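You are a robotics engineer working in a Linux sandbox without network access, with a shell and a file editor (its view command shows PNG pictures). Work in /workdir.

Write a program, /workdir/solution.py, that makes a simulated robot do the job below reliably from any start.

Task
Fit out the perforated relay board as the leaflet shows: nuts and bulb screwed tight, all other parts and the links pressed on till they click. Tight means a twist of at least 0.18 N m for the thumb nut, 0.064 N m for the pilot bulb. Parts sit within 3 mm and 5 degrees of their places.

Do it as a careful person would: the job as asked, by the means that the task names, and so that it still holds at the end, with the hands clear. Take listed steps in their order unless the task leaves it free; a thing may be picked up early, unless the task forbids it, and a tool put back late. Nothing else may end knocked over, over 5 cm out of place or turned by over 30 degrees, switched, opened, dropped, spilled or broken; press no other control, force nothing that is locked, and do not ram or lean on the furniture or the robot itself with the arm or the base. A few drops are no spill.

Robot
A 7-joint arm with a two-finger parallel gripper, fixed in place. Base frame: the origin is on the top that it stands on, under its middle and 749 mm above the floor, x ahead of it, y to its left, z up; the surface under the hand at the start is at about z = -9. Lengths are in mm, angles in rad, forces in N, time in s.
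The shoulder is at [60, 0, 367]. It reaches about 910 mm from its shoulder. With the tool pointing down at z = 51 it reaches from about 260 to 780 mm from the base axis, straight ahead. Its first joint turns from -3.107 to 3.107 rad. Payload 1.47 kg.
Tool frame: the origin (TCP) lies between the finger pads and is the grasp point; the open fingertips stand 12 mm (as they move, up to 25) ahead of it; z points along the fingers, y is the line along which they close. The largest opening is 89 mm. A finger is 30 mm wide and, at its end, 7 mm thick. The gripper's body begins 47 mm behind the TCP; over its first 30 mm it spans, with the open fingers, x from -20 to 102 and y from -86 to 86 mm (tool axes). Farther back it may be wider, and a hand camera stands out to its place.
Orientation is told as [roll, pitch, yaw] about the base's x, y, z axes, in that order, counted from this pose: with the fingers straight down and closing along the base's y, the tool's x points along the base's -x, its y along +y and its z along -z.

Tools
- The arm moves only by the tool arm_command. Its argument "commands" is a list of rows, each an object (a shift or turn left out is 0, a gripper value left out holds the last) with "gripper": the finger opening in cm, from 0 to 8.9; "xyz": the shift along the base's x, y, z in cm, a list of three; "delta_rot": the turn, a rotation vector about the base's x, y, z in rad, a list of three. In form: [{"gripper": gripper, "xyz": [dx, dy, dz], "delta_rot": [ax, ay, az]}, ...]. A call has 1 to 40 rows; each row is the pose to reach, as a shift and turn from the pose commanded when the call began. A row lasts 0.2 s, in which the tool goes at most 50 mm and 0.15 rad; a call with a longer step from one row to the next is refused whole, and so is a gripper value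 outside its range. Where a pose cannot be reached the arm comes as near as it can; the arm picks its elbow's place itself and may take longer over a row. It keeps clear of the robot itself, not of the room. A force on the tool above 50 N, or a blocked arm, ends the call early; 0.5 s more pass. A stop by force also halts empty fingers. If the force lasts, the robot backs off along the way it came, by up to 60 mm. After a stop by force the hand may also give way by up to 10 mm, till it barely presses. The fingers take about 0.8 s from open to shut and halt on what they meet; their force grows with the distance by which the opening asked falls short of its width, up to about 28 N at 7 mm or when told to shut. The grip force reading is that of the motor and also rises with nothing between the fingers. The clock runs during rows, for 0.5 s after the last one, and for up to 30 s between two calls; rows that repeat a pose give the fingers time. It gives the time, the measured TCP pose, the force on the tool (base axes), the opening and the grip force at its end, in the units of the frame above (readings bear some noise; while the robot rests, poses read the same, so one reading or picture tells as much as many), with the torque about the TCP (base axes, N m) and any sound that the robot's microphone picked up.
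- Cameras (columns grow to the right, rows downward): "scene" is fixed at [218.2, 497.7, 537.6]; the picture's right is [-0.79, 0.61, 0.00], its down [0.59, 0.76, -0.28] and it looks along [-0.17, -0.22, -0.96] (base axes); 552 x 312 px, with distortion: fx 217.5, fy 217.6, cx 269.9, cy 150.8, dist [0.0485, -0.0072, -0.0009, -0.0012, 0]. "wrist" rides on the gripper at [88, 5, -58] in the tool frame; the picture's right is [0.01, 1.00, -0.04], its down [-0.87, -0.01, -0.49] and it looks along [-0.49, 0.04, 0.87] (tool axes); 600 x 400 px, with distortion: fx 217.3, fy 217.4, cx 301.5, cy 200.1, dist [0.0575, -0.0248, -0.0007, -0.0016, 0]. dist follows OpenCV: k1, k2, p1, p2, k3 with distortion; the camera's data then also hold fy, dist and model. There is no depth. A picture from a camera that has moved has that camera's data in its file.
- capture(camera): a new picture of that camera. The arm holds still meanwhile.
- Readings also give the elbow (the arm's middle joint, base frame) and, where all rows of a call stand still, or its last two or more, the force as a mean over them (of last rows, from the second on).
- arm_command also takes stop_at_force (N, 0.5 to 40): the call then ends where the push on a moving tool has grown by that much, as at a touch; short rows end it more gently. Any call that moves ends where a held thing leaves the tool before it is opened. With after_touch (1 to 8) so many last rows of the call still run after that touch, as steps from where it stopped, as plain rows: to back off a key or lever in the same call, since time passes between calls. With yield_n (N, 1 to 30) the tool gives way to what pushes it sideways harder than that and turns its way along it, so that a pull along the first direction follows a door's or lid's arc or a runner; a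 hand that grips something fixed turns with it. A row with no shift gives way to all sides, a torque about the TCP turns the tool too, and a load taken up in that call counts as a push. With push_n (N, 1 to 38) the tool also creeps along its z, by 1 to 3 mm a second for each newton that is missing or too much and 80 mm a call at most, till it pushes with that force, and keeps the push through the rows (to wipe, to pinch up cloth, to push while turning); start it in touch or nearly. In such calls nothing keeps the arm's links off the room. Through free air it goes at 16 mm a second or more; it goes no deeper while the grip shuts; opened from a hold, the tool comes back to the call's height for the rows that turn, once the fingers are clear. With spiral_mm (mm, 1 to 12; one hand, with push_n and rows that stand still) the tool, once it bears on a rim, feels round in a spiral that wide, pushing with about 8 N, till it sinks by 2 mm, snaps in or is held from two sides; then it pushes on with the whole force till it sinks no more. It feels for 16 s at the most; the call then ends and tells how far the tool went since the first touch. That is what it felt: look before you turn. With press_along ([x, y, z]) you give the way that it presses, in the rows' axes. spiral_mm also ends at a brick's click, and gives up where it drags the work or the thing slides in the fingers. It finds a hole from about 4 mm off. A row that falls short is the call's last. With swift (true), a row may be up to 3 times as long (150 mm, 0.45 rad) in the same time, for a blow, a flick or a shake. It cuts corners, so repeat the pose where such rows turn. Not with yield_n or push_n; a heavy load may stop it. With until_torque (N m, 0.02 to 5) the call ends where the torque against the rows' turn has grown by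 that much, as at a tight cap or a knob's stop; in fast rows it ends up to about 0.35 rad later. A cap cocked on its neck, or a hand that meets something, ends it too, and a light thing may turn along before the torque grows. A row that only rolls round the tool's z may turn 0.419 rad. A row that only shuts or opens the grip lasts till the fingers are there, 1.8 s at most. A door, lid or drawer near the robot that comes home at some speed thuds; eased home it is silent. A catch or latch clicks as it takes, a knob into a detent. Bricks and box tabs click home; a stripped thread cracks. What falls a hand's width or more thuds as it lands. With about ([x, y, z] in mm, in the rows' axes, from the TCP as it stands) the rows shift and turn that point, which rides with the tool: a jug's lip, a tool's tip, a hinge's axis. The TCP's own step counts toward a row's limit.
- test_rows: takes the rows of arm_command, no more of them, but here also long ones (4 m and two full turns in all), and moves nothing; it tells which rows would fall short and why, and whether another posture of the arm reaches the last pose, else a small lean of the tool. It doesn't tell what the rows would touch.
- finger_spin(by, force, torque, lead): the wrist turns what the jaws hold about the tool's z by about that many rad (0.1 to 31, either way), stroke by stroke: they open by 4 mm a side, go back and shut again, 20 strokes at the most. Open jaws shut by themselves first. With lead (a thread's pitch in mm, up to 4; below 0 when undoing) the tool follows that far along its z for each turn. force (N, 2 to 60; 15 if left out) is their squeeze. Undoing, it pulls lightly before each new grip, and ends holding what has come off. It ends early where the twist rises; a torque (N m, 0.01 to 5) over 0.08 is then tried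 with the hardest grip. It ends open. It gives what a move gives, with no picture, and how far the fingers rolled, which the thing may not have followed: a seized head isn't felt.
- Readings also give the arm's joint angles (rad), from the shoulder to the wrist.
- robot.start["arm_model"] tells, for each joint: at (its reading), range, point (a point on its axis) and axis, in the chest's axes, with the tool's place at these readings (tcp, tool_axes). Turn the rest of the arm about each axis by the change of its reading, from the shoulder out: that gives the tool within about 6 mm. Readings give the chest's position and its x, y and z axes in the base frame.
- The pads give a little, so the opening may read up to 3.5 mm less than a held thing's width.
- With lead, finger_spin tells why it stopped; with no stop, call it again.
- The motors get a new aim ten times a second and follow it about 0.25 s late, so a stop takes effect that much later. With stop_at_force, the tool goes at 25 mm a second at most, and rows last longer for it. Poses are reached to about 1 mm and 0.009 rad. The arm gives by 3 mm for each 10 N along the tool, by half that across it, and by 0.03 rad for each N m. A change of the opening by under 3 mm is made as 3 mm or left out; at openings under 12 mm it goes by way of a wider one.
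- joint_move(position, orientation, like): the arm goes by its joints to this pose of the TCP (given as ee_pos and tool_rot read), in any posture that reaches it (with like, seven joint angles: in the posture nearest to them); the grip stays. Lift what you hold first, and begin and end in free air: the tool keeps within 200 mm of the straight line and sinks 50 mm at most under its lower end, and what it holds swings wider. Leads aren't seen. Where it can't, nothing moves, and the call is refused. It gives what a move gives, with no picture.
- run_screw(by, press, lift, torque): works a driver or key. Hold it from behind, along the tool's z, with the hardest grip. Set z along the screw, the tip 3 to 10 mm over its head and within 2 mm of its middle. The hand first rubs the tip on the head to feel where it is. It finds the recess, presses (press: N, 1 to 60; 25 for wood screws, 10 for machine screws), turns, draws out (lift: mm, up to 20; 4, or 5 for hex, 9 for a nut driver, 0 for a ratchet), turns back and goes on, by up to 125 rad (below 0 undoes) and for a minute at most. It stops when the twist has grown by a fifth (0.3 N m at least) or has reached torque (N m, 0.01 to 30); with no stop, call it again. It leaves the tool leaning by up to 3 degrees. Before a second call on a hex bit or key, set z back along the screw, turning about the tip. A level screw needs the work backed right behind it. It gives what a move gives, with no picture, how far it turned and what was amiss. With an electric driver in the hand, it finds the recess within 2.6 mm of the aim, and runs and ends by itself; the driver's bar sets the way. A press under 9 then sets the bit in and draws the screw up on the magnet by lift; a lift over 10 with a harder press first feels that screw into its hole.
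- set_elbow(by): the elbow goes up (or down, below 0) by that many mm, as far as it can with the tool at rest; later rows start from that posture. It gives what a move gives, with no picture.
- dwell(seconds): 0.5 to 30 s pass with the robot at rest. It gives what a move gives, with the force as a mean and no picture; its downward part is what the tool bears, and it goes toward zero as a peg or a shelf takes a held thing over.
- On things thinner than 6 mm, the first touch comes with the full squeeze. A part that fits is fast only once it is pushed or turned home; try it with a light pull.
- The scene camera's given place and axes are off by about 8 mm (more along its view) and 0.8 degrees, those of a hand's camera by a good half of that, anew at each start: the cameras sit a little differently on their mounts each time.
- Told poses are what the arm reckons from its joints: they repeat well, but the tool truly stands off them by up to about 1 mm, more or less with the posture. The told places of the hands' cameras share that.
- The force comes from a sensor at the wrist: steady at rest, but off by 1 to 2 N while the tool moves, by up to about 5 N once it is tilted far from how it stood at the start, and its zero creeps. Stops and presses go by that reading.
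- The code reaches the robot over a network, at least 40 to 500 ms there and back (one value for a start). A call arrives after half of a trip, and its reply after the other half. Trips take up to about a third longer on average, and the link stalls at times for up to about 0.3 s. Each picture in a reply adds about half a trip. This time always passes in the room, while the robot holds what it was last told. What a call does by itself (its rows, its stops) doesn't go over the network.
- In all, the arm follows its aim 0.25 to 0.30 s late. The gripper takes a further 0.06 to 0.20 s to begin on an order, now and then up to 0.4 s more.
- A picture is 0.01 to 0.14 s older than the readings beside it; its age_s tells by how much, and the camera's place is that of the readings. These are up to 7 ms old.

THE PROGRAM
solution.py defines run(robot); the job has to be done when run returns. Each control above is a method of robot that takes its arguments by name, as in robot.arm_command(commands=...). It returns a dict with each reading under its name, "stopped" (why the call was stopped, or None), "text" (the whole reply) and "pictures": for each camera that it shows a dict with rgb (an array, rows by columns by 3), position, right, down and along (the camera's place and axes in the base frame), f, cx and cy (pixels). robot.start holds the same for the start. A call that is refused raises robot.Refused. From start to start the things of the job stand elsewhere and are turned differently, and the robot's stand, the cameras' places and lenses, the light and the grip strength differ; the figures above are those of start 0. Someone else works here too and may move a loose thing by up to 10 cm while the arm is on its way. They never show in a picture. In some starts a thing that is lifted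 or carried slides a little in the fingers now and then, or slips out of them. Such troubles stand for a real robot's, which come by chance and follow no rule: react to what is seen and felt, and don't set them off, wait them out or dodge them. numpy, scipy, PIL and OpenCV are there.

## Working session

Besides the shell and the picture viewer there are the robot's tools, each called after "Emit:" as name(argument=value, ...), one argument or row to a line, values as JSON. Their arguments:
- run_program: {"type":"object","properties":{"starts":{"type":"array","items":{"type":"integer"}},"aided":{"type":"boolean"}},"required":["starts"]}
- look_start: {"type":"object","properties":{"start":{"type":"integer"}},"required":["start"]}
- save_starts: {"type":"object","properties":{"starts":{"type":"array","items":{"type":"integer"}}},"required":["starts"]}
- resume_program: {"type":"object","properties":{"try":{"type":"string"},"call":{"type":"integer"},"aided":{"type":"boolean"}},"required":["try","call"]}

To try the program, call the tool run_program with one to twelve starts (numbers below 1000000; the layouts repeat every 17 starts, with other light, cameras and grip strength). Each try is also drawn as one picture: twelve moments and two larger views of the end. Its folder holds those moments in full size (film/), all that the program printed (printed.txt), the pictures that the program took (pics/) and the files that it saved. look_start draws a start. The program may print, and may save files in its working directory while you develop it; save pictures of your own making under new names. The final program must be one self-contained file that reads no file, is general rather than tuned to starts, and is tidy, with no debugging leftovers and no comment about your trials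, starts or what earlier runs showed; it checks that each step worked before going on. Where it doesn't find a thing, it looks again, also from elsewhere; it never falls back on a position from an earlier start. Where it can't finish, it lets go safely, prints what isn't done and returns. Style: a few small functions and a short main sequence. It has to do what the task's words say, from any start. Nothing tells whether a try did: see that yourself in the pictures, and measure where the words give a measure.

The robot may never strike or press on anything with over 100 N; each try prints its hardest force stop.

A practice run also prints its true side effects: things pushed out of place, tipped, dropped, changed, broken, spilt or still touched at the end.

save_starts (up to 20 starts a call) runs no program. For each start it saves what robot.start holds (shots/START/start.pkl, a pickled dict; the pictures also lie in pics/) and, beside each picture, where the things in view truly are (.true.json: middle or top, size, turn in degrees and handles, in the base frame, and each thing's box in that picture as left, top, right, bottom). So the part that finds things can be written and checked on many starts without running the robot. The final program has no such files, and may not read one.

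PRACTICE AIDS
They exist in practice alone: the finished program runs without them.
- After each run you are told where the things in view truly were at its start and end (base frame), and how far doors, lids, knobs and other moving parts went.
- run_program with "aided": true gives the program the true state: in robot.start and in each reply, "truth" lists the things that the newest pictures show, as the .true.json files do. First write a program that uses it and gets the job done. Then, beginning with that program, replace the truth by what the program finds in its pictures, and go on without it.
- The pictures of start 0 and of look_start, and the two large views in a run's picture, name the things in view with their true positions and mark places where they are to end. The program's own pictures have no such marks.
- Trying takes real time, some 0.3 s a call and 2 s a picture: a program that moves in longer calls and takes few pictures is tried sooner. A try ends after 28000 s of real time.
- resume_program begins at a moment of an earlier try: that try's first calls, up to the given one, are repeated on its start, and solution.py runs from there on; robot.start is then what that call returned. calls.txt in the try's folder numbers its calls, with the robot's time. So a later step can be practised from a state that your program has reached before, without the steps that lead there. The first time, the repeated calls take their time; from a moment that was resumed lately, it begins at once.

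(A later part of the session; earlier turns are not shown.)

Emit:
run_program(
  starts=[34,46,45,41],
  aided=true,
)

```text
start 34: the program ran to its end; ended at 2109 s after 1043 calls; force stops 0; side effects: none; picture: runs/017_start34/film.png
truly, at the start (base frame, mm): mounting rail middle [355.0, 71.0, 10.0], turned 31.0 degrees; thumb nut middle [321.0, -63.0, 1.0], turned -89.0 degrees; grey overload relay middle [151.0, 584.0, 35.0], turned 131.0 degrees; red dial cover middle [259.0, 592.0, -3.0], turned -76.0 degrees; blue terminal link middle [-32.0, 507.0, 19.0], turned -59.0 degrees; red terminal link middle [8.0, 440.0, 19.0], turned -59.0 degrees; blue overload relay middle [207.0, 536.0, 35.0], turned 108.0 degrees; white dial cover middle [77.0, 656.0, -3.0], turned -45.0 degrees; yellow terminal link middle [-12.0, 474.0, 19.0], turned -59.0 degrees; green terminal link middle [29.0, 407.0, 19.0], turned -59.0 degrees; grey terminal block middle [353.0, 13.0, 14.0], turned -40.0 degrees; blue terminal block middle [426.0, -126.0, 14.0], turned -46.0 degrees; green terminal block middle [409.0, -53.0, 14.0], turned -56.0 degrees; safety breaker middle [106.0, 432.0, 9.0], turned -50.0 degrees; surface switch middle [67.0, 490.0, 3.0], turned -60.0 degrees; fuse base middle [20.0, 570.0, 2.0], turned -49.0 degrees
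truly, at the end (base frame, mm): mounting rail middle [268.0, 270.0, 15.0], turned -59.0 degrees; thumb nut middle [196.0, 389.0, 19.0], turned 115.0 degrees; thumb nut middle [340.0, 151.0, 19.0], turned 42.0 degrees; grey overload relay middle [230.0, 348.0, 53.0], turned -59.0 degrees; red terminal link middle [198.0, 338.0, 62.0], turned -59.0 degrees; blue overload relay middle [267.0, 286.0, 53.0], turned -59.0 degrees; grey terminal block middle [289.0, 234.0, 32.0], turned 121.0 degrees; blue terminal block middle [305.0, 208.0, 32.0], turned -59.0 degrees; green terminal block middle [321.0, 181.0, 32.0], turned 121.0 degrees; safety breaker middle [143.0, 249.0, 26.0], turned -59.0 degrees; surface switch middle [183.0, 182.0, 19.0], turned -59.0 degrees; fuse base middle [104.0, 313.0, 19.0], turned -59.0 degrees; fuse carrier middle [104.0, 313.0, 34.0], turned 122.0 degrees; batten lampholder middle [227.0, 104.0, 31.0], turned 83.0 degrees; pilot bulb middle [230.0, 98.0, 63.0], turned 31.0 degrees; relay board leaflet middle [460.0, 434.0, 121.0], turned -58.0 degrees
bulb: out of reach
bulb: it does not go on
bulb: out of reach
bulb: it does not go on
bulb: it is not in the fingers as it should be
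bulb: not found
Not done: bulb

start 46: the program ran to its end; ended at 2729 s after 1212 calls; force stops 2, the hardest at 58 N; side effects: none; picture: runs/017_start46/film.png
truly, at the start (base frame, mm): mounting rail middle [227.0, -287.0, 15.0], turned -30.0 degrees; thumb nut middle [61.0, -267.0, 6.0], turned -139.0 degrees; thumb nut middle [93.0, -331.0, 6.0], turned -115.0 degrees; grey overload relay middle [490.0, 60.0, 38.0], turned -126.0 degrees; red dial cover middle [591.0, 221.0, 2.0], turned -147.0 degrees; blue terminal link middle [423.0, 258.0, 23.0], turned -120.0 degrees; red terminal link middle [386.0, 194.0, 23.0], turned -120.0 degrees; blue overload relay middle [578.0, 144.0, 38.0], turned -137.0 degrees; white dial cover middle [663.0, 155.0, 2.0], turned -84.0 degrees; yellow terminal link middle [405.0, 226.0, 23.0], turned -120.0 degrees; green terminal link middle [367.0, 162.0, 23.0], turned -120.0 degrees; grey terminal block middle [194.0, -325.0, 19.0], turned -146.0 degrees; blue terminal block middle [138.0, -357.0, 19.0], turned -91.0 degrees; safety breaker middle [459.0, 201.0, 14.0], turned 142.0 degrees; surface switch middle [292.0, -419.0, 8.0], turned 147.0 degrees; fuse base middle [494.0, 277.0, 7.0], turned -132.0 degrees
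truly, at the end (base frame, mm): mounting rail middle [356.0, -115.0, 19.0], turned -120.0 degrees; thumb nut middle [423.0, -1.0, 23.0], turned -50.0 degrees; grey overload relay middle [466.0, 58.0, 19.0], turned -10.0 degrees; blue terminal link middle [479.0, 104.0, 19.0], turned -27.0 degrees; red terminal link middle [444.0, 82.0, 11.0], turned 120.0 degrees; blue overload relay middle [370.0, -107.0, 55.0], turned -120.0 degrees; white dial cover middle [380.0, -98.0, 98.0], turned -149.0 degrees; yellow terminal link middle [359.0, -101.0, 101.0], turned -119.0 degrees; blue terminal block middle [322.0, -174.0, 35.0], turned -120.0 degrees; green terminal block middle [307.0, -199.0, 35.0], turned -120.0 degrees; safety breaker middle [284.0, -20.0, 30.0], turned -120.0 degrees; surface switch middle [247.0, -84.0, 23.0], turned -121.0 degrees; fuse base middle [319.0, 40.0, 23.0], turned -120.0 degrees; fuse carrier middle [319.0, 40.0, 37.0], turned -119.0 degrees; batten lampholder middle [431.0, 130.0, 18.0], turned -50.0 degrees; pilot bulb middle [451.0, 147.0, 13.0], turned 103.0 degrees
blue relay: not seen in place
lampholder: it does not go on
lampholder: it does not go on
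lampholder: it is not in the fingers as it should be
lampholder: it does not go on
lampholder: it is not in the fingers as it should be
lampholder: it does not go on
Not done: lampholder
bulb: it does not get tight
bulb: not found
bulb: it has moved
bulb: it has moved
bulb: it has moved
bulb: it is not in the fingers as it should be
Not done: bulb
fuse carrier: not found

start 45: the program ran to its end; ended at 2022 s after 909 calls; force stops 0; side effects: none; picture: runs/017_start45/film.png
truly, at the start (base frame, mm): mounting rail middle [331.0, -513.0, 14.0], turned 1.0 degrees; thumb nut middle [180.0, -566.0, 4.0], turned -84.0 degrees; thumb nut middle [275.0, -673.0, 4.0], turned -79.0 degrees; grey overload relay middle [404.0, -104.0, 38.0], turned -93.0 degrees; red dial cover middle [388.0, 94.0, 1.0], turned -73.0 degrees; blue overload relay middle [443.0, 28.0, 38.0], turned -115.0 degrees; white dial cover middle [277.0, 141.0, 1.0], turned -78.0 degrees; grey terminal block middle [284.0, -569.0, 18.0], turned -117.0 degrees; blue terminal block middle [367.0, -602.0, 18.0], turned -85.0 degrees; green terminal block middle [336.0, -719.0, 18.0], turned -84.0 degrees; safety breaker middle [283.0, -90.0, 13.0], turned -100.0 degrees; surface switch middle [305.0, -15.0, 6.0], turned -145.0 degrees; fuse base middle [496.0, -569.0, 6.0], turned 11.0 degrees; fuse carrier middle [388.0, -682.0, 19.0], turned -89.0 degrees; batten lampholder middle [300.0, 93.0, 11.0], turned -95.0 degrees; pilot bulb middle [442.0, -680.0, 30.0], turned -89.0 degrees
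truly, at the end (base frame, mm): mounting rail middle [353.0, -297.0, 18.0], turned -89.0 degrees; thumb nut middle [349.0, -162.0, 22.0], turned -79.0 degrees; thumb nut middle [356.0, -433.0, 22.0], turned -119.0 degrees; grey overload relay middle [358.0, -213.0, 55.0], turned -89.0 degrees; red dial cover middle [362.0, -200.0, 99.0], turned -104.0 degrees; blue terminal link middle [345.0, -213.0, 103.0], turned -89.0 degrees; red terminal link middle [326.0, -206.0, 64.0], turned 91.0 degrees; blue overload relay middle [360.0, -283.0, 55.0], turned -88.0 degrees; white dial cover middle [364.0, -269.0, 98.0], turned 172.0 degrees; yellow terminal link middle [347.0, -283.0, 103.0], turned -88.0 degrees; green terminal link middle [328.0, -292.0, 64.0], turned 92.0 degrees; grey terminal block middle [353.0, -338.0, 35.0], turned -88.0 degrees; blue terminal block middle [354.0, -368.0, 35.0], turned -88.0 degrees; green terminal block middle [355.0, -398.0, 35.0], turned -88.0 degrees; safety breaker middle [237.0, -254.0, 29.0], turned -89.0 degrees; surface switch middle [239.0, -330.0, 24.0], turned -89.0 degrees
grey relay: not seen in place
blue link: not seen in place
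lampholder: it does not go on
lampholder: it does not go on

start 41: the program ran to its end; ended at 2513 s after 1234 calls; force stops 4, the hardest at 91 N; side effects: none; picture: runs/017_start41/film.png
truly, at the start (base frame, mm): mounting rail middle [142.0, -378.0, 14.0], turned -39.0 degrees; thumb nut middle [-1.0, -411.0, 4.0], turned -148.0 degrees; grey overload relay middle [491.0, -34.0, 38.0], turned 48.0 degrees; red dial cover middle [552.0, 31.0, 1.0], turned -101.0 degrees; blue terminal link middle [417.0, 135.0, 23.0], turned -129.0 degrees; red terminal link middle [369.0, 75.0, 23.0], turned -129.0 degrees; blue overload relay middle [463.0, -105.0, 38.0], turned 51.0 degrees; white dial cover middle [521.0, 143.0, 1.0], turned -174.0 degrees; yellow terminal link middle [393.0, 105.0, 23.0], turned -129.0 degrees; green terminal link middle [346.0, 46.0, 23.0], turned -129.0 degrees; grey terminal block middle [93.0, -402.0, 18.0], turned -148.0 degrees; blue terminal block middle [65.0, -453.0, 18.0], turned -105.0 degrees; green terminal block middle [-85.0, -463.0, 18.0], turned -110.0 degrees; safety breaker middle [408.0, 22.0, 13.0], turned -105.0 degrees; surface switch middle [348.0, -15.0, 6.0], turned -120.0 degrees; fuse base middle [473.0, 75.0, 6.0], turned -131.0 degrees
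truly, at the end (base frame, mm): mounting rail middle [296.0, -227.0, 18.0], turned -129.0 degrees; thumb nut middle [381.0, -121.0, 22.0], turned -170.0 degrees; grey overload relay middle [355.0, -167.0, 55.0], turned -129.0 degrees; red dial cover middle [366.0, -159.0, 99.0], turned -157.0 degrees; blue terminal link middle [345.0, -158.0, 103.0], turned -128.0 degrees; red terminal link middle [335.0, -140.0, 64.0], turned -128.0 degrees; blue overload relay middle [310.0, -220.0, 56.0], turned -128.0 degrees; white dial cover middle [530.0, 152.0, 1.0], turned -158.0 degrees; yellow terminal link middle [393.0, 105.0, 23.0], turned -129.0 degrees; green terminal link middle [280.0, -206.0, 63.0], turned -128.0 degrees; grey terminal block middle [271.0, -258.0, 35.0], turned -129.0 degrees; blue terminal block middle [252.0, -281.0, 36.0], turned -130.0 degrees; green terminal block middle [234.0, -305.0, 35.0], turned -129.0 degrees; safety breaker middle [237.0, -120.0, 29.0], turned -129.0 degrees; surface switch middle [189.0, -179.0, 22.0], turned -128.0 degrees; fuse base middle [282.0, -63.0, 22.0], turned -129.0 degrees
grey relay: not seen in place
grey block: not seen in place
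blue block: not seen in place
white cover: it does not go on
white cover: it does not go on
white cover: it does not go on
white cover: it does not go on
white cover: it does not go on
white cover: it does not go on
Not done: white cover
blue link: not seen in place
yellow link: it is not in the fingers as it should be
yellow link: it is not in the fingers as it should be
yellow link: it is not in the fingers as it should be
yellow link: it is not in the fingers as it should be
yellow link: it is not in the fingers as it should be
yellow link: it is not in the fingers as it should be
Not done: yellow link
lampholder: it does not go on
lampholder: it does not go on
```

```bash
cd /workdir; tail -1 runs/017_start45/log.txt | cut -c1-50;  grep '#' runs/017_start45/log.txt | cut -c6- | cut -c1-150
```

```text
   # seated fuse carrier s0.79 q0.71 d0.8 terr - o
size 1.002951281420235 f 190.7
REFUSED joint_move it found no way there; nothing moved
REFUSED joint_move it found no way there; nothing moved
refine blue relay s0.55 q0.45 d1.2 terr (0.6 0.3 -0.6 -0.1 0.0) (435.8 31.8 -4.1)
refine grey relay s0.63 q0.44 d0.7 terr (0.1 0.3 0.3 -0.4 0.0) (396.3 -103.7 -4.9)
refine rail s0.87 q0.67 d0.3 terr (-0.1 -0.9 -0.1 -0.6 0.0) (331.9 -513.1 7.4)
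refine breaker s0.91 q0.78 d1.5 terr (-0.8 -0.6 0.1 0.2 0.0) (283.6 -90.8 -4.5)
refine lampholder s0.84 q0.86 d1.7 terr (-0.3 -0.4 -0.8 -1.1 0.0) (300.4 92.7 -3.9)
refine switch s0.91 q0.87 d1.8 terr (0.1 -0.2 -1.0 -0.8 0.0) (305.2 -14.9 -3.8)
refine green block s0.84 q0.67 d1.7 terr (0.3 -1.5 -0.2 -0.1 0.0) (337.5 -718.7 -4.1)
refine blue block s0.84 q0.75 d0.5 terr (-0.0 -0.6 -0.7 0.4 0.0) (367.6 -602.0 -3.6)
refine grey block s0.86 q0.75 d0.9 terr (0.1 -0.4 -0.6 0.4 0.0) (284.4 -569.0 -3.8)
refine fuse base s0.64 q0.71 d1.3 terr (1.1 -1.1 -0.2 -0.5 0.0) (497.1 -567.9 -4.2)
refine bulb s0.89 q0.43 d3.0 terr (0.0 -1.7 -0.3 0.0 0.0) (445.1 -680.9 0.3)
refine fuse carrier s0.86 q0.79 d1.1 terr (0.2 -1.0 -1.0 -0.1 0.0) (389.1 -682.1 7.5)
refine right nut s0.98 q0.69 d1.6 terr (0.1 -1.5 -0.5 0.0 0.0) (276.5 -672.8 -4.4)
refine left nut s0.96 q0.63 d1.1 terr (-0.6 -0.2 -0.6 0.0 0.0) (180.2 -566.6 -4.3)
refine green link s0.85 q0.76 d1.3 terr - (215.9 -58.5 3.5)
refine red link s0.73 q0.78 d0.7 terr - (213.5 -19.9 4.3)
refine white cover s0.96 q0.92 d0.9 terr - (277.2 140.3 -4.7)
refine red cover s0.99 q0.87 d1.9 terr - (388.8 93.5 -4.5)
refine yellow link s0.82 q0.64 d0.3 terr - (213.0 17.7 4.5)
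refine blue link s0.80 q0.73 d1.6 terr - (213.0 56.8 4.6)
===== rail call 63
shows left nut True q0.89 d0.9 (-0.6 -0.2 -0.6 0.0 0.0)
shows right nut True q0.00 d0.0 (0.1 -1.5 -0.5 0.0 0.0)
shows grey block True q0.64 d0.5 (0.1 -0.4 -0.6 0.4 0.0)
shows blue block True q0.86 d1.1 (-0.0 -0.6 -0.7 0.4 0.0)
refine rail s0.78 q0.60 d2.1 terr (-0.2 -0.0 -0.9 -0.5 0.0) (331.0 -513.6 8.1)
plan rail c0.1 w35 lean 3 0 o0 s7.0
shows rail True q0.54 d0.4 (-0.2 -0.0 -0.9 -0.5 0.0)
inhand rail (-0.2 0.5 0.9 -0.3 3.0)
touch rail left 0.8 off (-0.1 0.2)
seated rail s0.78 q0.50 d0.7 terr (-0.6 0.2 0.2 -0.5 0.0) off (0.2 0.2 -0.7 2.1 -0.0 -0.0) true (-0.4 0.1 -0.5 -0.6 0.0)
===== left nut call 100
shows right nut True q0.82 d0.8 (0.1 -1.5 -0.5 0.0 0.0)
shows grey block True q0.64 d0.7 (0.1 -0.4 -0.6 0.4 0.0)
refine left nut s1.02 q0.82 d1.4 terr (-0.7 -0.5 0.1 0.0 0.0) (180.5 -566.7 -5.0)
plan left nut c0.0 w25 lean 0 0 o0 s7.0
shows left nut True q0.70 d0.6 (-0.7 -0.5 0.1 0.0 0.0)
inhand left nut (-0.6 -0.1 -0.4 0.0 0.0)
touch left nut left 5.9 off (0.0 0.8)
seated left nut s1.02 q0.67 d0.4 terr (-0.0 -0.6 0.7 0.0 0.0) off (-0.1 0.3 -0.2 -0.8 0.8 -0.0) true (-0.1 -0.2 0.6 0.0 0.0)
===== right nut call 142
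shows grey block True q0.65 d2.2 (0.1 -0.4 -0.6 0.4 0.0)
shows blue block True q0.88 d2.5 (-0.0 -0.6 -0.7 0.4 0.0)
shows green block True q0.78 d2.5 (0.3 -1.5 -0.2 -0.1 0.0)
refine right nut s1.03 q0.72 d0.6 terr (-0.3 -0.6 -0.3 0.0 0.0) (275.6 -673.3 -4.6)
plan right nut c0.0 w25 lean 0 0 o0 s7.0
shows right nut True q0.69 d0.6 (-0.3 -0.6 -0.3 0.0 0.0)
inhand right nut (0.0 -0.2 -0.8 0.0 0.0)
touch right nut left 5.6 off (-0.0 -0.3)
seated right nut s1.03 q0.72 d0.8 terr (0.0 -0.6 0.4 0.0 0.0) off (0.3 0.7 -0.2 4.4 -0.7 0.0) true (0.2 -0.6 0.2 0.0 0.0)
===== grey relay call 182
shows blue relay True q0.29 d0.2 (0.6 0.3 -0.6 -0.1 0.0)
shows breaker True q0.83 d0.7 (-0.8 -0.6 0.1 0.2 0.0)
shows switch True q0.85 d0.5 (0.1 -0.2 -1.0 -0.8 0.0)
refine grey relay s0.55 q0.48 d1.6 terr (-0.1 0.3 -0.4 0.2 0.0) (396.3 -103.8 -4.2)
plan grey relay c0.0 w45 lean 0 2 o0 s7.0
shows grey relay True q0.65 d0.1 (-0.1 0.3 -0.4 0.2 0.0)
inhand grey relay (-0.3 -0.1 0.5 0.1 2.0)
touch grey relay left 8.1 off (0.6 0.5)
push grey relay 14 left 5.3 off (0.6 1.2)
push grey relay 24 left 3.5 off (0.1 0.9)
push grey relay 36 left -2.9 off (-0.3 2.0) snap
seated grey relay s0.55 q0.48 d2.5 terr (-0.7 -0.0 -0.6 -0.4 3.0) off (0.7 1.4 2.0 -1.3 -2.8 -0.1) true (-2.1 2.2 1.2 -0.5 3.0)
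PRINT grey relay: not seen in place
===== blue relay call 219
shows red cover True q0.92 d0.4 (-0.5 -0.7 0.0 0.0 0.0)
shows switch True q0.79 d0.3 (0.1 -0.2 -1.0 -0.8 0.0)
shows lampholder True q0.67 d0.8 -
refine blue relay s0.61 q0.48 d1.6 terr (0.7 0.1 -1.3 -0.2 0.0) (436.1 31.9 -3.3)
plan blue relay c0.0 w45 lean 0 2 o0 s7.0
shows blue relay True q0.70 d0.5 (0.7 0.1 -1.3 -0.2 0.0)
inhand blue relay (-1.0 -0.3 1.5 0.5 2.0)
touch blue relay left 7.6 off (1.0 0.5)
push blue relay 14 left 5.0 off (0.3 1.4)
push blue relay 24 left 1.2 off (-0.0 2.4) snap
seated blue relay s0.61 q0.51 d1.7 terr (-0.2 -0.2 -1.1 0.3 1.0) off (0.8 0.1 1.4 -2.0 -1.3 0.2) true (-0.3 1.3 0.1 0.5 1.0)
===== grey block call 256
shows blue block True q0.89 d0.6 (-0.0 -0.6 -0.7 0.4 0.0)
shows green block True q0.86 d0.7 (0.3 -1.5 -0.2 -0.1 0.0)
refine grey block s0.80 q0.65 d1.6 terr (-0.3 0.0 -0.8 0.1 0.0) (284.0 -569.3 -3.5)
plan grey block c0.0 w48 lean 0 2 o0 s7.0
shows grey block True q0.71 d0.3 (-0.3 0.0 -0.8 0.1 0.0)
inhand grey block (-0.7 0.3 1.4 0.2 2.0)
touch grey block left 3.1 off (0.1 -0.1)
push grey block 14 left 1.3 off (0.1 0.9) snap
seated grey block s0.80 q0.71 d1.8 terr (0.2 -0.5 -1.1 1.5 0.0) off (0.1 -0.5 1.7 -2.0 -0.0 -1.0) true (0.3 -0.3 0.6 0.5 0.0)
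===== blue block call 289
shows green block True q0.88 d0.9 (0.3 -1.5 -0.2 -0.1 0.0)
shows fuse base True q0.70 d0.9 (1.1 -1.1 -0.2 -0.5 0.0)
refine blue block s0.82 q0.80 d1.0 terr (-0.1 0.1 -0.4 0.3 0.0) (367.0 -602.1 -3.9)
plan blue block c0.0 w48 lean 0 2 o0 s7.0
shows blue block True q0.82 d0.2 (-0.1 0.1 -0.4 0.3 0.0)
inhand blue block (-0.1 0.7 0.9 -0.2 2.0)
touch blue block left 2.5 off (-0.0 -0.0)
push blue block 14 left 2.2 off (0.3 -0.1)
push blue block 24 left 0.5 off (0.1 0.3) snap
seated blue block s0.82 q0.74 d1.9 terr (-0.3 -0.4 -0.9 0.6 0.0) off (1.2 -0.2 1.5 -1.4 -1.8 -0.1) true (0.3 -0.1 0.6 0.5 0.0)
===== green block call 324
refine green block s0.88 q0.75 d0.8 terr (0.1 -0.2 -0.5 -0.3 0.0) (336.2 -719.0 -3.8)
plan green block c1.4 w48 lean 12 12 o5 s4.5
shows green block True q0.73 d0.1 (0.1 -0.2 -0.5 -0.3 0.0)
inhand green block (-0.7 1.0 0.3 -0.5 2.0)
touch green block left 2.7 off (0.6 -0.5)
push green block 14 left 0.5 off (0.6 0.8) snap
seated green block s0.88 q0.66 d1.7 terr (0.1 0.1 -1.0 1.0 0.0) off (0.3 -0.6 1.5 -1.8 -0.6 -0.5) true (0.2 0.1 0.6 0.5 0.0)
===== red cover call 359
shows white cover True q0.95 d0.4 (-0.7 -0.2 0.2 0.0 0.0)
shows switch True q0.89 d0.4 (0.1 -0.2 -1.0 -0.8 0.0)
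shows lampholder True q0.85 d0.3 -
refine red cover s1.02 q0.81 d1.2 terr (-0.2 -0.6 -0.3 0.0 0.0) (388.6 93.8 -4.2)
plan red cover c0.6 w16 lean 0 3 o0 s7.0
shows red cover True q0.84 d0.3 (-0.2 -0.6 -0.3 0.0 0.0)
inhand red cover (0.1 0.6 0.2 0.0 3.0)
touch red cover left 0.7 off (0.4 0.7)
push red cover 14 left -0.9 off (2.2 3.2) snap
seated red cover s1.02 q0.60 d1.8 terr (0.3 -0.4 -0.0 0.0 2.0) off (1.2 1.1 -0.7 -1.3 1.9 -0.0) true (1.8 0.9 -0.6 0.0 2.0)
===== white cover call 394
shows switch True q0.80 d0.7 (0.1 -0.2 -1.0 -0.8 0.0)
shows lampholder True q0.85 d0.7 -
refine white cover s0.94 q0.89 d1.1 terr (-0.0 -0.1 -0.2 0.0 0.0) (277.1 141.0 -4.3)
plan white cover c0.6 w16 lean 0 1 o0 s7.0
shows white cover True q0.89 d0.3 (-0.0 -0.1 -0.2 0.0 0.0)
inhand white cover (-0.2 -0.5 0.7 0.0 1.0)
touch white cover left 3.6 off (1.3 0.5)
push white cover 10 left 0.3 off (1.9 1.5)
push white cover 14 left 0.1 off (1.7 1.2)
push white cover 24 left -0.2 off (1.4 1.6)
push white cover 36 left -1.4 off (0.7 1.8) snap
seated white cover s0.94 q0.79 d3.2 terr (-0.1 -0.7 -1.0 0.0 3.0) off (-3.0 -1.1 0.7 -1.7 2.2 -0.0) true (-2.8 -1.6 -0.4 0.0 3.0)
===== blue link call 432
REFUSED joint_move it found no way there; nothing moved
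shows breaker True q0.69 d0.2 (-0.8 -0.6 0.1 0.2 0.0)
shows switch True q0.86 d0.4 (0.1 -0.2 -1.0 -0.8 0.0)
shows lampholder True q0.83 d0.3 -
REFUSED joint_move it found no way there; nothing moved
REFUSED joint_move it found no way there; nothing moved
REFUSED joint_move it found no way there; nothing moved
refine blue link s0.83 q0.69 d2.2 terr (-0.7 -0.0 -1.1 -0.7 0.0) (212.0 56.3 5.6)
plan blue link c1.3 w15 lean 12 12 o4 s7.0
shows blue link True q0.89 d0.3 (-0.7 -0.0 -1.1 -0.7 0.0)
inhand blue link (1.0 -0.5 0.7 -0.2 3.0)
touch blue link left 8.8 off (-0.8 0.4)
push blue link 10 left -1.0 off (3.2 -1.5) snap
seated blue link s0.83 q0.55 d3.7 terr (-0.0 0.3 -2.1 0.6 0.0) off (3.6 -0.9 -0.6 -0.6 -0.7 -1.1) true (3.3 -0.4 -2.5 -0.4 0.0)
PRINT blue link: not seen in place
===== yellow link call 466
REFUSED joint_move it found no way there; nothing moved
shows breaker True q0.74 d0.2 (-0.8 -0.6 0.1 0.2 0.0)
shows switch True q0.92 d0.1 (0.1 -0.2 -1.0 -0.8 0.0)
shows lampholder True q0.86 d0.4 (-0.3 -0.4 -0.8 -1.1 0.0)
REFUSED joint_move it found no way there; nothing moved
REFUSED joint_move it found no way there; nothing moved
REFUSED joint_move it found no way there; nothing moved
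refine yellow link s0.89 q0.55 d1.7 terr (0.3 0.2 -0.8 -0.6 0.0) (212.6 18.1 5.3)
plan yellow link c1.5 w15 lean 13 12 o5 s4.5
shows yellow link True q0.79 d0.3 (0.3 0.2 -0.8 -0.6 0.0)
inhand yellow link (-0.0 -0.5 0.8 -0.1 1.0)
touch yellow link left 1.1 off (-0.2 0.1)
push yellow link 14 left -1.6 off (1.4 0.7) snap
seated yellow link s0.89 q0.61 d2.1 terr (-0.1 -0.6 -0.2 -0.6 0.0) off (0.3 0.8 -1.9 1.2 1.0 0.9) true (0.6 -0.2 -2.1 0.3 0.0)
===== red link call 501
shows breaker True q0.78 d0.4 (-0.8 -0.6 0.1 0.2 0.0)
shows switch True q0.93 d0.2 (0.1 -0.2 -1.0 -0.8 0.0)
shows lampholder True q0.86 d0.4 (-0.3 -0.4 -0.8 -1.1 0.0)
REFUSED joint_move it found no way there; nothing moved
REFUSED joint_move it found no way there; nothing moved
refine red link s0.92 q0.73 d1.5 terr (0.3 0.1 -0.7 -0.8 0.0) (214.1 -19.8 5.2)
plan red link c3.2 w20 lean 11 13 o13 s4.5
shows red link True q0.90 d0.4 (0.3 0.1 -0.7 -0.8 0.0)
inhand red link (1.3 -0.4 0.3 -0.2 3.0)
touch red link left 0.1 off (0.9 0.3)
push red link 14 left -1.4 off (1.2 0.3) snap
seated red link s0.92 q0.67 d2.1 terr (0.2 -0.1 -1.2 1.2 0.0) off (1.6 -0.9 -1.1 -1.2 0.5 -1.6) true (2.0 -0.7 -2.2 -0.4 0.0)
===== green link call 536
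shows breaker True q0.81 d0.3 (-0.8 -0.6 0.1 0.2 0.0)
shows switch True q0.86 d0.5 (0.1 -0.2 -1.0 -0.8 0.0)
REFUSED joint_move it found no way there; nothing moved
REFUSED joint_move it found no way there; nothing moved
refine green link s0.90 q0.79 d2.7 terr (0.1 -0.0 -0.6 -0.2 0.0) (215.2 -58.1 5.1)
plan green link c2.8 w20 lean 12 12 o13 s7.0
shows green link True q0.90 d0.4 (0.1 -0.0 -0.6 -0.2 0.0)
inhand green link (0.4 -0.1 0.7 0.4 2.0)
touch green link left 6.5 off (0.4 0.5)
push green link 10 left -1.9 off (0.2 -0.5) snap
seated green link s0.90 q0.65 d1.1 terr (0.7 -0.9 -2.2 1.4 0.0) off (-0.6 0.8 -0.5 0.7 0.1 -1.1) true (0.1 -0.3 -2.7 0.3 0.0)
===== fuse base call 569
refine fuse base s0.67 q0.79 d0.4 terr (0.1 0.1 -0.6 -0.7 0.0) (495.9 -568.9 -3.8)
plan fuse base c0.9 w25 lean 0 0 o0 s7.0
shows fuse base True q0.69 d0.2 (0.1 0.1 -0.6 -0.7 0.0)
inhand fuse base (-0.5 0.2 -0.1 0.1 0.0)
touch fuse base left 4.7 off (-0.1 0.8)
push fuse base 14 left 0.2 off (-0.7 0.3) snap
REFUSED joint_move it found no way there; nothing moved
seated fuse base s0.67 q0.64 d1.2 terr (-0.1 0.3 -1.2 0.2 0.0) off (-0.0 0.3 1.2 -0.4 -0.6 0.3) true (-0.2 0.6 0.0 0.4 0.0)
===== breaker call 606
shows switch True q0.85 d0.4 (0.1 -0.2 -1.0 -0.8 0.0)
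refine breaker s0.89 q0.72 d1.1 terr (-0.4 -0.8 -0.3 0.3 0.0) (283.8 -90.4 -4.1)
plan breaker c0.2 w33 lean 6 6 o1 s7.0
shows breaker True q0.78 d0.2 (-0.4 -0.8 -0.3 0.3 0.0)
inhand breaker (-0.7 0.2 0.0 -0.7 0.0)
touch breaker left 1.4 off (-0.2 0.4)
push breaker 14 left 0.2 off (-0.2 0.9) snap
seated breaker s0.89 q0.67 d0.8 terr (-0.2 -0.7 -0.8 -0.7 0.0) off (0.1 0.2 0.8 -0.5 -0.9 0.1) true (-0.4 -0.3 -0.0 -0.6 0.0)
===== switch call 640
shows lampholder True q0.87 d0.5 (-0.3 -0.4 -0.8 -1.1 0.0)
refine switch s0.95 q0.79 d1.5 terr (0.4 -0.5 -1.3 -0.5 0.0) (305.5 -14.6 -3.5)
plan switch c0.2 w35 lean 6 6 o2 s7.0
shows switch True q0.85 d0.5 (0.4 -0.5 -1.3 -0.5 0.0)
inhand switch (0.4 -0.0 0.3 0.4 0.0)
touch switch left 2.1 off (-0.1 -0.1)
push switch 14 left 1.7 off (-0.2 -0.2)
push switch 24 left 0.5 off (-0.5 -0.6) snap
seated switch s0.95 q0.68 d1.7 terr (-0.3 -0.6 -0.1 -0.4 0.0) off (-0.3 0.2 1.6 0.2 -0.2 -0.1) true (-0.6 -0.4 1.5 -0.6 0.0)
===== lampholder call 676
refine lampholder s0.91 q0.81 d1.0 terr (0.1 -0.2 -0.6 -0.5 0.0) (300.2 93.1 -4.2)
plan lampholder c0.0 w46 lean 0 0 o0 s7.0
shows lampholder True q0.87 d0.2 (0.1 -0.2 -0.6 -0.5 0.0)
inhand lampholder (0.1 0.4 0.9 0.5 0.0)
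touch lampholder left 7.6 off (1.0 0.7)
push lampholder 10 left 6.9 off (2.9 2.9)
push lampholder 14 left 6.9 off (4.2 1.7)
push lampholder 24 left 6.7 off (4.3 1.7)
push lampholder 36 left -1.7 off (4.1 1.2)
inhand lampholder (3.6 0.5 -8.1 0.4 16.0)
touch lampholder left -0.9 off (0.1 1.1)
push lampholder 14 left -1.8 off (3.5 1.4)
push lampholder 24 left -1.9 off (3.8 1.5)
push lampholder 36 left -2.0 off (3.9 1.6)
inhand lampholder (3.5 0.6 -8.3 -0.3 17.0)
touch lampholder left -1.1 off (0.9 0.4)
push lampholder 14 left -1.7 off (2.9 0.6)
push lampholder 24 left -1.8 off (3.3 0.6)
push lampholder 36 left -1.8 off (3.3 0.7)
PRINT lampholder: it does not go on
touch lampholder left -17.9 off (-502.0 72.7)
refine lampholder s0.92 q0.80 d0.5 terr (0.5 -0.2 -1.0 -0.6 0.0) (307.3 92.5 -3.8)
plan lampholder c0.0 w46 lean 0 0 o0 s7.0
shows lampholder True q0.85 d0.4 (0.5 -0.2 -1.0 -0.6 0.0)
inhand lampholder (0.3 0.4 0.8 -0.5 0.0)
touch lampholder left 8.1 off (-0.6 0.6)
push lampholder 10 left 7.3 off (0.7 3.8)
push lampholder 14 left 7.3 off (1.4 3.0)
push lampholder 24 left 6.9 off (1.7 3.0)
push lampholder 36 left 0.8 off (2.2 3.5)
inhand lampholder (2.3 0.2 -6.0 -0.4 9.0)
touch lampholder left 0.7 off (1.2 -0.1)
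push lampholder 14 left -0.0 off (3.2 1.1)
push lampholder 24 left -0.6 off (4.1 1.0)
push lampholder 36 left -2.1 off (4.6 1.2)
inhand lampholder (2.2 0.3 -7.7 -0.3 12.0)
touch lampholder left -1.2 off (0.5 0.3)
push lampholder 14 left -1.6 off (3.2 1.4)
push lampholder 24 left -1.7 off (3.6 1.3)
push lampholder 36 left -1.7 off (3.7 1.4)
PRINT lampholder: it does not go on
touch lampholder left -17.9 off (-501.1 80.3)
refine lampholder s0.91 q0.79 d0.3 terr (-0.4 -0.1 -1.2 -0.2 0.0) (306.0 91.5 -3.6)
plan lampholder c0.1 w46 lean 0 0 o0 s7.0
shows lampholder True q0.83 d0.6 (-0.4 -0.1 -1.2 -0.2 0.0)
inhand lampholder (1.1 0.2 1.1 0.4 0.0)
touch lampholder left 6.6 off (0.0 0.3)
push lampholder 10 left 1.6 off (-0.9 0.3)
push lampholder 14 left 1.6 off (-1.0 0.2)
push lampholder 24 left 0.7 off (-1.4 -0.1) snap
seated lampholder s0.91 q0.64 d0.6 terr (-0.8 -0.4 -0.1 -0.9 0.0) off (0.1 -0.2 0.5 0.1 -0.5 0.3) true (-0.8 -0.6 0.4 -0.6 0.0)
===== bulb call 821
refine bulb s0.93 q0.46 d3.5 terr (-0.8 -0.7 -0.3 0.0 0.0) (443.6 -681.7 0.3)
plan bulb c0.9 w28 lean 14 12 o3 s4.5
shows bulb True q0.51 d0.3 (-0.8 -0.7 -0.3 0.0 0.0)
inhand bulb -
touch bulb left 15.1 off (0.8 1.4)
push bulb 10 left 5.3 off (-2.1 0.7) pop
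seated bulb s0.93 q0.60 d1.3 terr (-0.5 0.1 -1.8 0.0 0.0) off (0.3 -0.9 0.8 -1.0 -0.7 -0.0) true (-0.6 -0.3 -1.0 0.0 0.0)
===== fuse carrier call 859
refine fuse carrier s0.79 q0.84 d1.3 terr (0.1 -0.2 -0.9 -0.2 0.0) (388.4 -682.4 7.4)
plan fuse carrier c0.8 w36 lean 8 7 o6 s7.0
shows fuse carrier True q0.89 d0.5 (0.1 -0.2 -0.9 -0.2 0.0)
inhand fuse carrier (-0.9 0.6 0.2 -0.6 2.0)
touch fuse carrier left 7.1 off (0.8 0.4)
push fuse carrier 14 left 3.7 off (0.7 0.4)
push fuse carrier 24 left -1.5 off (-0.0 -0.4) snap
REFUSED joint_move it found no way there; nothing moved
seated fuse carrier s0.79 q0.71 d0.8 terr - off (0.0 0.2 -0.8 1.2 0.7 -0.0) true -
```

```bash
cd /workdir && cat > dev/brief.sh <<'E'
#!/bin/bash
# dev/brief.sh RUN : one paragraph per part
grep '#' /workdir/runs/$1/log.txt | cut -c6- | sed -n '/=====/,$p' | grep -v "^shows .* True\|^REFUSED joint" | sed -E 's/^(touch|push|inhand|plan|seated) [a-z ]*[a-z] ([-0-9(]|left|[cs][0-9]|None)/\1 \2/; s/^refine ([a-z ]*) s/R \1 s/; s/ \([-0-9. ]*\)$/&/; s/ left / /; s/ off \(/ (/; s/^push /p/; s/^touch/t/; s/^===== /@/; s/^(R .* terr (\([^)]*\)|-)) .*/\1/' | tr '\n' ';' | tr '@' '\n'; echo
E
chmod +x dev/brief.sh; grep -v '#' runs/017_start41/log.txt | grep -v capt | tail -1 | cut -c1-30; dev/brief.sh 017_start41
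```

```text
1229 2380 2512.9 joint_m posit

rail call 65;R rail s0.80 q0.59 d1.4 terr (-0.4 0.9 -0.1 -0.4 0.0);plan c0.2 w35 lean 3 0 o0 s7.0;inhand (0.7 -0.3 -0.0 -0.2 3.0);t 0.7 (0.1 0.3);seated s0.80 q0.45 d1.3 terr (-0.4 -0.5 0.2 -0.3 0.0) (1.0 0.9 -0.2 4.9 0.5 -0.1) true (0.7 -0.2 -0.0 -0.4 0.0);
nut call 104;R nut s1.01 q0.73 d1.2 terr (-0.4 -0.2 0.3 0.0 0.0);plan c1.4 w25 lean 12 12 o5 s7.0;inhand (-1.2 -0.3 -0.2 0.0 0.0);t 5.7 (-0.3 1.0);seated s1.01 q0.63 d0.2 terr (-0.4 -0.2 1.1 0.0 0.0) (-0.1 0.1 -0.2 -1.1 -1.4 -0.0) true (-0.6 0.1 0.9 0.0 0.0);
right nut call 145;R right nut s1.03 q0.76 d1.1 terr (-0.0 0.1 0.4 0.0 0.0);plan c0.0 w25 lean 0 0 o0 s7.0;inhand (0.3 -0.2 -1.1 0.0 0.0);t 4.9 (-0.2 0.1);seated s1.03 q0.57 d0.4 terr (-0.2 0.4 0.7 0.0 0.0) (0.2 0.4 0.1 1.2 -0.0 -0.0) true (-0.0 0.6 0.8 0.0 0.0);
grey relay call 186;R grey relay s0.62 q0.57 d1.1 terr (-0.4 0.1 0.7 -0.4 0.0);plan c1.3 w45 lean 6 1 o1 s4.5;inhand (-0.8 -0.4 -1.1 -0.4 4.0);t 5.8 (0.1 0.7);p14 3.8 (-0.0 0.8);p24 1.4 (-0.5 0.9);p36 -5.1 (-1.0 3.9) snap;seated s0.62 q0.50 d1.1 terr (-0.8 -0.7 0.4 -0.2 0.0) (-0.1 0.8 -0.8 -3.9 -0.8 -0.1) true (-1.5 3.0 -0.7 -0.3 0.0);PRINT grey relay: not seen in place;
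blue relay call 225;R blue relay s0.57 q0.55 d1.2 terr (-0.9 -0.3 0.2 -0.4 0.0);plan c1.7 w45 lean 0 5 o0 s7.0;inhand (0.2 -0.5 0.6 -0.6 5.0);t 7.0 (-0.2 0.7);p14 4.6 (-0.1 0.8);p24 1.4 (-0.9 0.8) snap;seated s0.57 q0.51 d1.5 terr (-0.6 -0.4 0.5 -0.1 4.0) (-0.1 0.6 1.3 -0.1 -0.6 -0.1) true (-1.1 0.3 1.9 -0.3 4.0);
grey block call 264;R grey block s0.84 q0.61 d0.8 terr (0.2 0.4 0.2 -0.2 0.0);plan c0.2 w48 lean 0 5 o0 s7.0;inhand (0.2 -0.2 0.2 -0.3 5.0);t 8.4 (0.3 0.6);p10 2.2 (-1.2 0.3);p14 1.8 (-1.1 0.4);p24 1.4 (-1.1 0.6);p36 -1.2 (-1.0 1.6) snap;seated s0.84 q0.54 d3.2 terr (-1.6 -0.2 0.0 -0.0 0.0) (2.9 -0.7 1.2 -4.9 -4.9 -0.0) true (-0.6 0.9 1.1 -0.3 0.0);PRINT grey block: not seen in place;
blue block call 304;R blue block s0.79 q0.80 d1.4 terr (-0.6 -0.1 0.3 0.2 0.0);plan c0.1 w48 lean 0 5 o0 s7.0;inhand (0.1 0.2 0.6 0.6 5.0);t 2.9 (0.1 -0.6);p14 2.6 (0.0 -0.3);p24 2.0 (-0.1 0.3);p36 -0.9 (-0.4 1.3) snap;seated s0.79 q0.73 d3.7 terr (-0.9 0.2 -0.1 -0.3 8.0) (0.6 0.4 3.6 3.2 -1.5 0.2) true (-0.8 -1.0 3.4 -0.3 8.0);PRINT blue block: not seen in place;
green block call 339;R green block s0.83 q0.80 d1.3 terr (-0.3 -0.1 0.3 0.3 0.0);plan c0.1 w48 lean 0 5 o0 s7.0;inhand (-0.6 -0.4 0.2 -0.1 5.0);t 9.8 (0.5 0.4);p10 3.0 (-0.6 -0.6);p14 2.6 (-0.5 -0.1);p24 2.5 (-0.5 -0.1);p36 -0.8 (-0.5 1.1) snap;seated s0.83 q0.65 d2.0 terr (-0.3 0.6 -0.1 0.2 0.0) (0.2 -0.9 1.8 -4.6 -1.3 -0.4) true (-0.6 1.4 1.6 -0.3 0.0);
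red cover call 375;R red cover s1.00 q0.84 d1.4 terr (-0.3 -0.3 0.5 0.0 0.0);plan c0.6 w16 lean 0 1 o0 s7.0;inhand (-0.3 0.1 -1.0 0.0 1.0);t 3.2 (0.8 -0.3);p10 0.2 (1.0 1.0);p14 0.0 (0.7 1.2);p24 -1.2 (0.2 2.3);p36 -1.8 (-0.1 3.8) snap;seated s1.00 q0.45 d2.5 terr (-1.0 -0.0 0.7 0.0 1.0) (0.6 2.4 0.3 -0.0 1.2 0.0) true (-0.2 2.4 1.0 0.0 1.0);
white cover call 413;R white cover s0.93 q0.86 d1.1 terr (0.0 -0.7 0.5 0.0 0.0);plan c0.6 w16 lean 0 5 o0 s7.0;inhand (0.6 -0.7 -0.5 0.0 5.0);t 2.8 (0.0 1.0);p10 1.4 (-0.8 2.8);p14 1.0 (-0.7 3.1);p24 -0.7 (-0.4 3.2);p36 -2.7 (-1.0 2.8);inhand (-0.3 -0.3 -4.2 0.0 19.0);t -2.3 (0.4 0.7);p14 -2.6 (0.2 2.7);p24 -2.7 (-0.1 2.6);p36 -2.7 (-0.3 2.3);inhand (0.5 -0.5 -4.3 0.0 20.0);t -2.4 (0.3 0.3);p14 -2.8 (-0.0 1.6);p24 -2.9 (-0.2 2.0);p36 -3.0 (-0.4 1.3);PRINT white cover: it does not go on;t -101.5 (-402.7 -59.3);R white cover s0.94 q0.84 d0.4 terr (0.1 -0.3 0.4 0.0 0.0);plan c0.6 w16 lean 0 5 o0 s7.0;inhand (-0.4 -0.5 -0.5 0.0 5.0);t 1.7 (-0.2 1.9);p14 1.1 (-0.5 3.0);p24 -0.7 (-1.0 3.0);p36 -3.0 (-1.1 2.5);inhand (-0.1 0.0 -4.3 0.0 19.0);t -2.6 (-0.1 0.7);p14 -2.8 (-0.3 1.8);p24 -2.9 (-0.6 1.4);p36 -3.5 (-0.6 0.6);inhand (-0.5 -0.5 -4.4 0.0 19.0);t -3.0 (-0.5 0.8);p14 -3.2 (-0.1 1.8);p24 -3.3 (-0.2 1.6);p36 -3.5 (-0.2 0.5);PRINT white cover: it does not go on;t -101.9 (-404.7 -59.1);R white cover s0.94 q0.85 d0.9 terr (-0.3 -0.4 0.4 0.0 0.0);plan c0.6 w16 lean 0 5 o0 s7.0;inhand (0.5 -0.0 -0.4 0.0 5.0);t 2.3 (-0.9 1.2);p14 2.0 (-0.8 3.4);p24 1.7 (-1.0 4.4);p36 -2.5 (-1.6 3.4);inhand (0.7 0.0 -3.9 0.0 20.0);t -1.5 (0.4 0.3);p14 -2.0 (0.5 2.4);p24 -2.7 (0.4 2.5);p36 -3.3 (-0.3 1.5);inhand (0.4 -0.3 -4.8 0.0 25.0);t -2.2 (0.3 0.3);p14 -3.8 (-0.1 2.7);p24 -3.8 (-0.1 2.7);p36 -3.9 (-0.2 2.6);PRINT white cover: it does not go on;t -101.1 (-406.7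 -58.3);R white cover s0.95 q0.85 d0.5 terr (-0.4 -0.9 0.4 0.0 0.0);plan c0.6 w16 lean 0 5 o0 s7.0;inhand (-0.1 -0.0 0.5 0.0 5.0);t 3.0 (-0.8 0.5);p10 2.2 (-0.5 3.7);p14 2.2 (-0.8 3.9);p24 1.8 (-0.7 5.5);p36 -2.5 (-1.4 3.8);inhand (1.3 -0.1 -3.3 0.0 22.0);t -1.4 (0.1 0.7);p14 -1.6 (-0.0 2.0);p24 -2.1 (0.0 2.1);p36 -2.3 (-0.4 1.7);inhand (1.0 -0.2 -4.0 0.0 19.0);t -2.2 (0.1 1.3);p14 -2.5 (0.0 3.4);p24 -2.7 (0.0 3.4);p36 -2.8 (-0.4 3.2);PRINT white cover: it does not go on;t -101.3 (-408.9 -55.3);R white cover s0.94 q0.87 d0.8 terr (-0.4 -0.4 0.6 0.0 0.0);plan c0.6 w16 lean 0 5 o0 s7.0;inhand (-0.4 -0.5 -0.0 0.0 5.0);t 2.4 (-0.3 0.6);p14 2.0 (-0.4 3.6);p24 1.9 (-0.4 3.8);p36 1.6 (-0.5 4.1);inhand (-0.0 -0.2 -0.4 0.0 7.0);t 1.9 (0.2 0.8);p14 1.8 (-0.2 2.7);p24 1.7 (-0.5 2.9);p36 1.7 (-0.7 3.9);inhand (0.2 -0.5 -0.3 0.0 7.0);t 2.1 (0.5 0.4);p14 2.0 (0.3 2.9);p24 2.0 (0.3 3.5);p36 1.9 (-0.2 3.6);PRINT white cover: it does not go on;t -99.1 (-409.8 -52.8);R white cover s0.94 q0.86 d0.6 terr (-0.2 0.0 0.5 0.0 0.0);plan c0.7 w16 lean 0 5 o0 s7.0;inhand (-0.3 -0.1 -0.0 0.0 5.0);t 2.5 (-0.0 1.2);p14 2.4 (-0.6 3.3);p24 2.2 (-0.5 3.8);p36 -3.1 (-0.3 -0.0);inhand (0.2 0.2 -3.8 0.0 29.0);t -3.4 (-0.5 0.5);p14 -3.5 (-0.4 0.6);p24 -3.6 (-0.6 0.4);p36 -3.7 (-0.6 0.2);inhand (-0.3 -0.2 -4.2 0.0 28.0);t 2.3 (0.4 0.2);p14 -3.6 (-0.5 3.0);p24 -3.7 (-0.5 3.1);p36 -3.7 (-0.7 3.1);PRINT white cover: it does not go on;PRINT Not done: white cover;
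blue link call 701;t -100.7 (-410.0 -55.7);R blue link s0.95 q0.84 d1.2 terr (-0.5 0.6 0.6 0.2 0.0);plan c0.2 w15 lean 1 1 o0 s7.0;inhand (0.6 -0.7 -0.4 0.1 2.0);t 0.5 (-0.4 0.6);p14 -1.2 (-0.3 2.1) snap;seated s0.95 q0.68 d2.7 terr (-0.6 -0.8 -2.6 -1.3 1.0) (-0.4 1.0 2.4 -2.3 -0.2 1.1) true (-1.1 0.9 -0.2 -0.2 1.0);PRINT blue link: not seen in place;
yellow link call 742;R yellow link s0.77 q0.35 d4.6 terr (-691.3 -173.3 -5.2 -77.1 0.0);plan c0.7 w4 lean 3 5 o0 s7.0;PRINT yellow link: it is not in the fingers as it should be;R yellow link s0.72 q0.48 d4.4 terr (-711.1 -173.9 -7.7 20.5 0.0);plan c0.4 w15 lean 3 1 o2 s7.0;PRINT yellow link: it is not in the fingers as it should be;R yellow link s0.71 q0.31 d1.9 terr (-730.4 -170.2 -6.5 -75.3 0.0);plan c0.2 w15 lean 2 1 o2 s7.0;PRINT yellow link: it is not in the fingers as it should be;R yellow link s0.67 q0.41 d1.6 terr (-733.2 -187.8 -5.1 -67.6 0.0);plan c0.5 w15 lean 9 7 o4 s7.0;PRINT yellow link: it is not in the fingers as it should be;R yellow link s0.70 q0.44 d2.4 terr (-734.3 -208.2 -5.4 -84.7 0.0);plan c0.2 w15 lean 5 1 o6 s7.0;PRINT yellow link: it is not in the fingers as it should be;shows lampholder False q-0.04 d1.0 -;R lampholder s0.89 q0.84 d1.6 terr -;R yellow link s0.71 q0.42 d1.6 terr (-732.6 -214.1 -7.0 -70.7 0.0);plan c0.9 w15 lean 7 1 o10 s7.0;PRINT yellow link: it is not in the fingers as it should be;PRINT Not done: yellow link;
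red link call 840;R red link s0.86 q0.79 d0.7 terr (0.6 0.5 -0.2 -0.0 0.0);plan c1.4 w20 lean 0 1 o8 s4.5;inhand (-0.5 -0.2 1.7 0.6 2.0);t 2.0 (-0.2 0.0);p14 0.5 (-0.2 -0.1) snap;seated s0.86 q0.72 d1.0 terr (-0.1 0.1 -1.4 1.0 0.0) (-0.3 -0.9 0.0 -1.0 -0.4 -0.2) true (-0.5 -0.6 -1.4 0.8 0.0);
green link call 879;R green link s0.91 q0.82 d1.4 terr (-0.4 0.3 0.1 0.2 0.0);plan c1.4 w20 lean 6 1 o9 s7.0;inhand (1.3 -0.1 -0.0 0.9 5.0);t 0.9 (0.1 0.5);p14 -1.0 (-0.2 -0.2) snap;seated s0.91 q0.58 d1.6 terr (-0.3 -0.2 -1.9 1.3 3.0) (-0.2 1.5 0.5 -1.1 0.1 -0.4) true (-0.5 1.6 -1.2 0.9 3.0);
fuse base call 912;R fuse base s0.73 q0.69 d1.3 terr -;plan c0.2 w25 lean 6 6 o2 s7.0;inhand -;t 1.6 (0.1 0.2);p14 0.1 (-0.2 0.4) snap;seated s0.73 q0.49 d0.5 terr - (-0.4 0.1 0.3 -0.4 0.4 0.0) true -;
breaker call 952;R breaker s0.85 q0.70 d1.3 terr (-0.4 -0.2 0.3 0.1 0.0);plan c0.2 w33 lean 0 0 o0 s7.0;inhand (-1.1 -0.1 1.0 -0.3 0.0);t 2.1 (-0.3 0.6);p14 1.0 (-0.4 0.8) snap;seated s0.85 q0.67 d0.5 terr (-0.1 0.4 0.0 -0.2 0.0) (-0.3 0.1 0.4 -0.2 0.4 -0.1) true (-0.2 0.6 0.4 -0.4 0.0);
switch call 987;R switch s0.93 q0.78 d1.3 terr (-0.2 0.7 -0.2 -0.2 0.0);plan c1.5 w35 lean 6 6 o6 s2.5;inhand (0.5 -0.1 -0.2 0.5 0.0);t 1.7 (-0.0 -0.3);p14 0.4 (-0.2 -0.4) snap;seated s0.93 q0.54 d0.8 terr (0.2 0.4 -0.0 0.1 0.0) (-0.3 -0.7 0.0 -1.0 1.1 0.5) true (0.1 -0.1 -0.0 0.6 0.0);
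lampholder call 1022;R lampholder s0.89 q0.83 d1.4 terr -;plan c0.0 w46 lean 0 0 o0 s7.0;inhand -;t 7.1 (0.2 0.4);p10 6.2 (2.3 2.4);p14 6.2 (3.0 1.3);p24 6.1 (3.0 1.4);p36 -1.6 (1.9 0.3);inhand -;t -1.6 (0.1 0.8);p14 -1.7 (0.3 0.8);p24 -1.7 (0.3 0.8);p36 -1.8 (0.3 0.9);inhand -;t -1.7 (0.2 0.7);p14 -1.8 (0.1 0.8);p24 -1.8 (0.1 0.8);p36 -1.8 (0.1 0.8);PRINT lampholder: it does not go on;t -17.7 (173.1 207.7);R lampholder s0.89 q0.84 d1.5 terr -;plan c0.4 w25 lean 0 0 o0 s7.0;inhand -;t 6.6 (-0.0 0.5);p10 4.9 (2.7 2.7);p14 4.8 (2.8 2.6);p24 4.8 (2.7 2.6);p36 0.4 (3.2 2.4);inhand -;t 0.4 (-0.1 0.8);p14 0.3 (0.0 0.8);p24 0.3 (0.0 0.8);p36 0.2 (0.1 1.0);inhand -;t 0.3 (0.3 0.3);p14 0.3 (0.2 0.1);p24 0.2 (0.2 0.1);p36 0.2 (0.2 -0.1);PRINT lampholder: it does not go on;t -21.0 (173.3 208.1);R lampholder s0.91 q0.84 d0.6 terr -;plan c0.4 w46 lean 6 6 o2 s7.0;inhand -;t 1.7 (0.1 0.3);p14 0.4 (-0.2 0.4) snap;seated s0.91 q0.65 d0.3 terr - (0.3 -0.1 0.0 0.2 -0.5 -0.2) true -;
bulb call 1155;R bulb s0.86 q0.44 d0.9 terr -;plan c0.0 w28 lean 1 1 o0 s4.5;inhand -;t 5.3 (0.1 0.2);seated s0.86 q0.44 d1.7 terr - (1.3 -0.5 1.0 -0.3 -1.7 -0.0) true -;
fuse carrier call 1192;R fuse carrier s0.95 q0.81 d1.8 terr -;plan c0.0 w20 lean 2 1 o0 s7.0;inhand -;t 8.2 (-0.6 0.6);p10 4.6 (0.1 -0.2);p14 4.1 (0.1 -0.2);p24 -0.3 (-0.4 -0.4) snap;seated s0.95 q0.81 d0.7 terr - (-0.5 -0.0 -0.5 0.3 1.6 -0.1) true -;
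```

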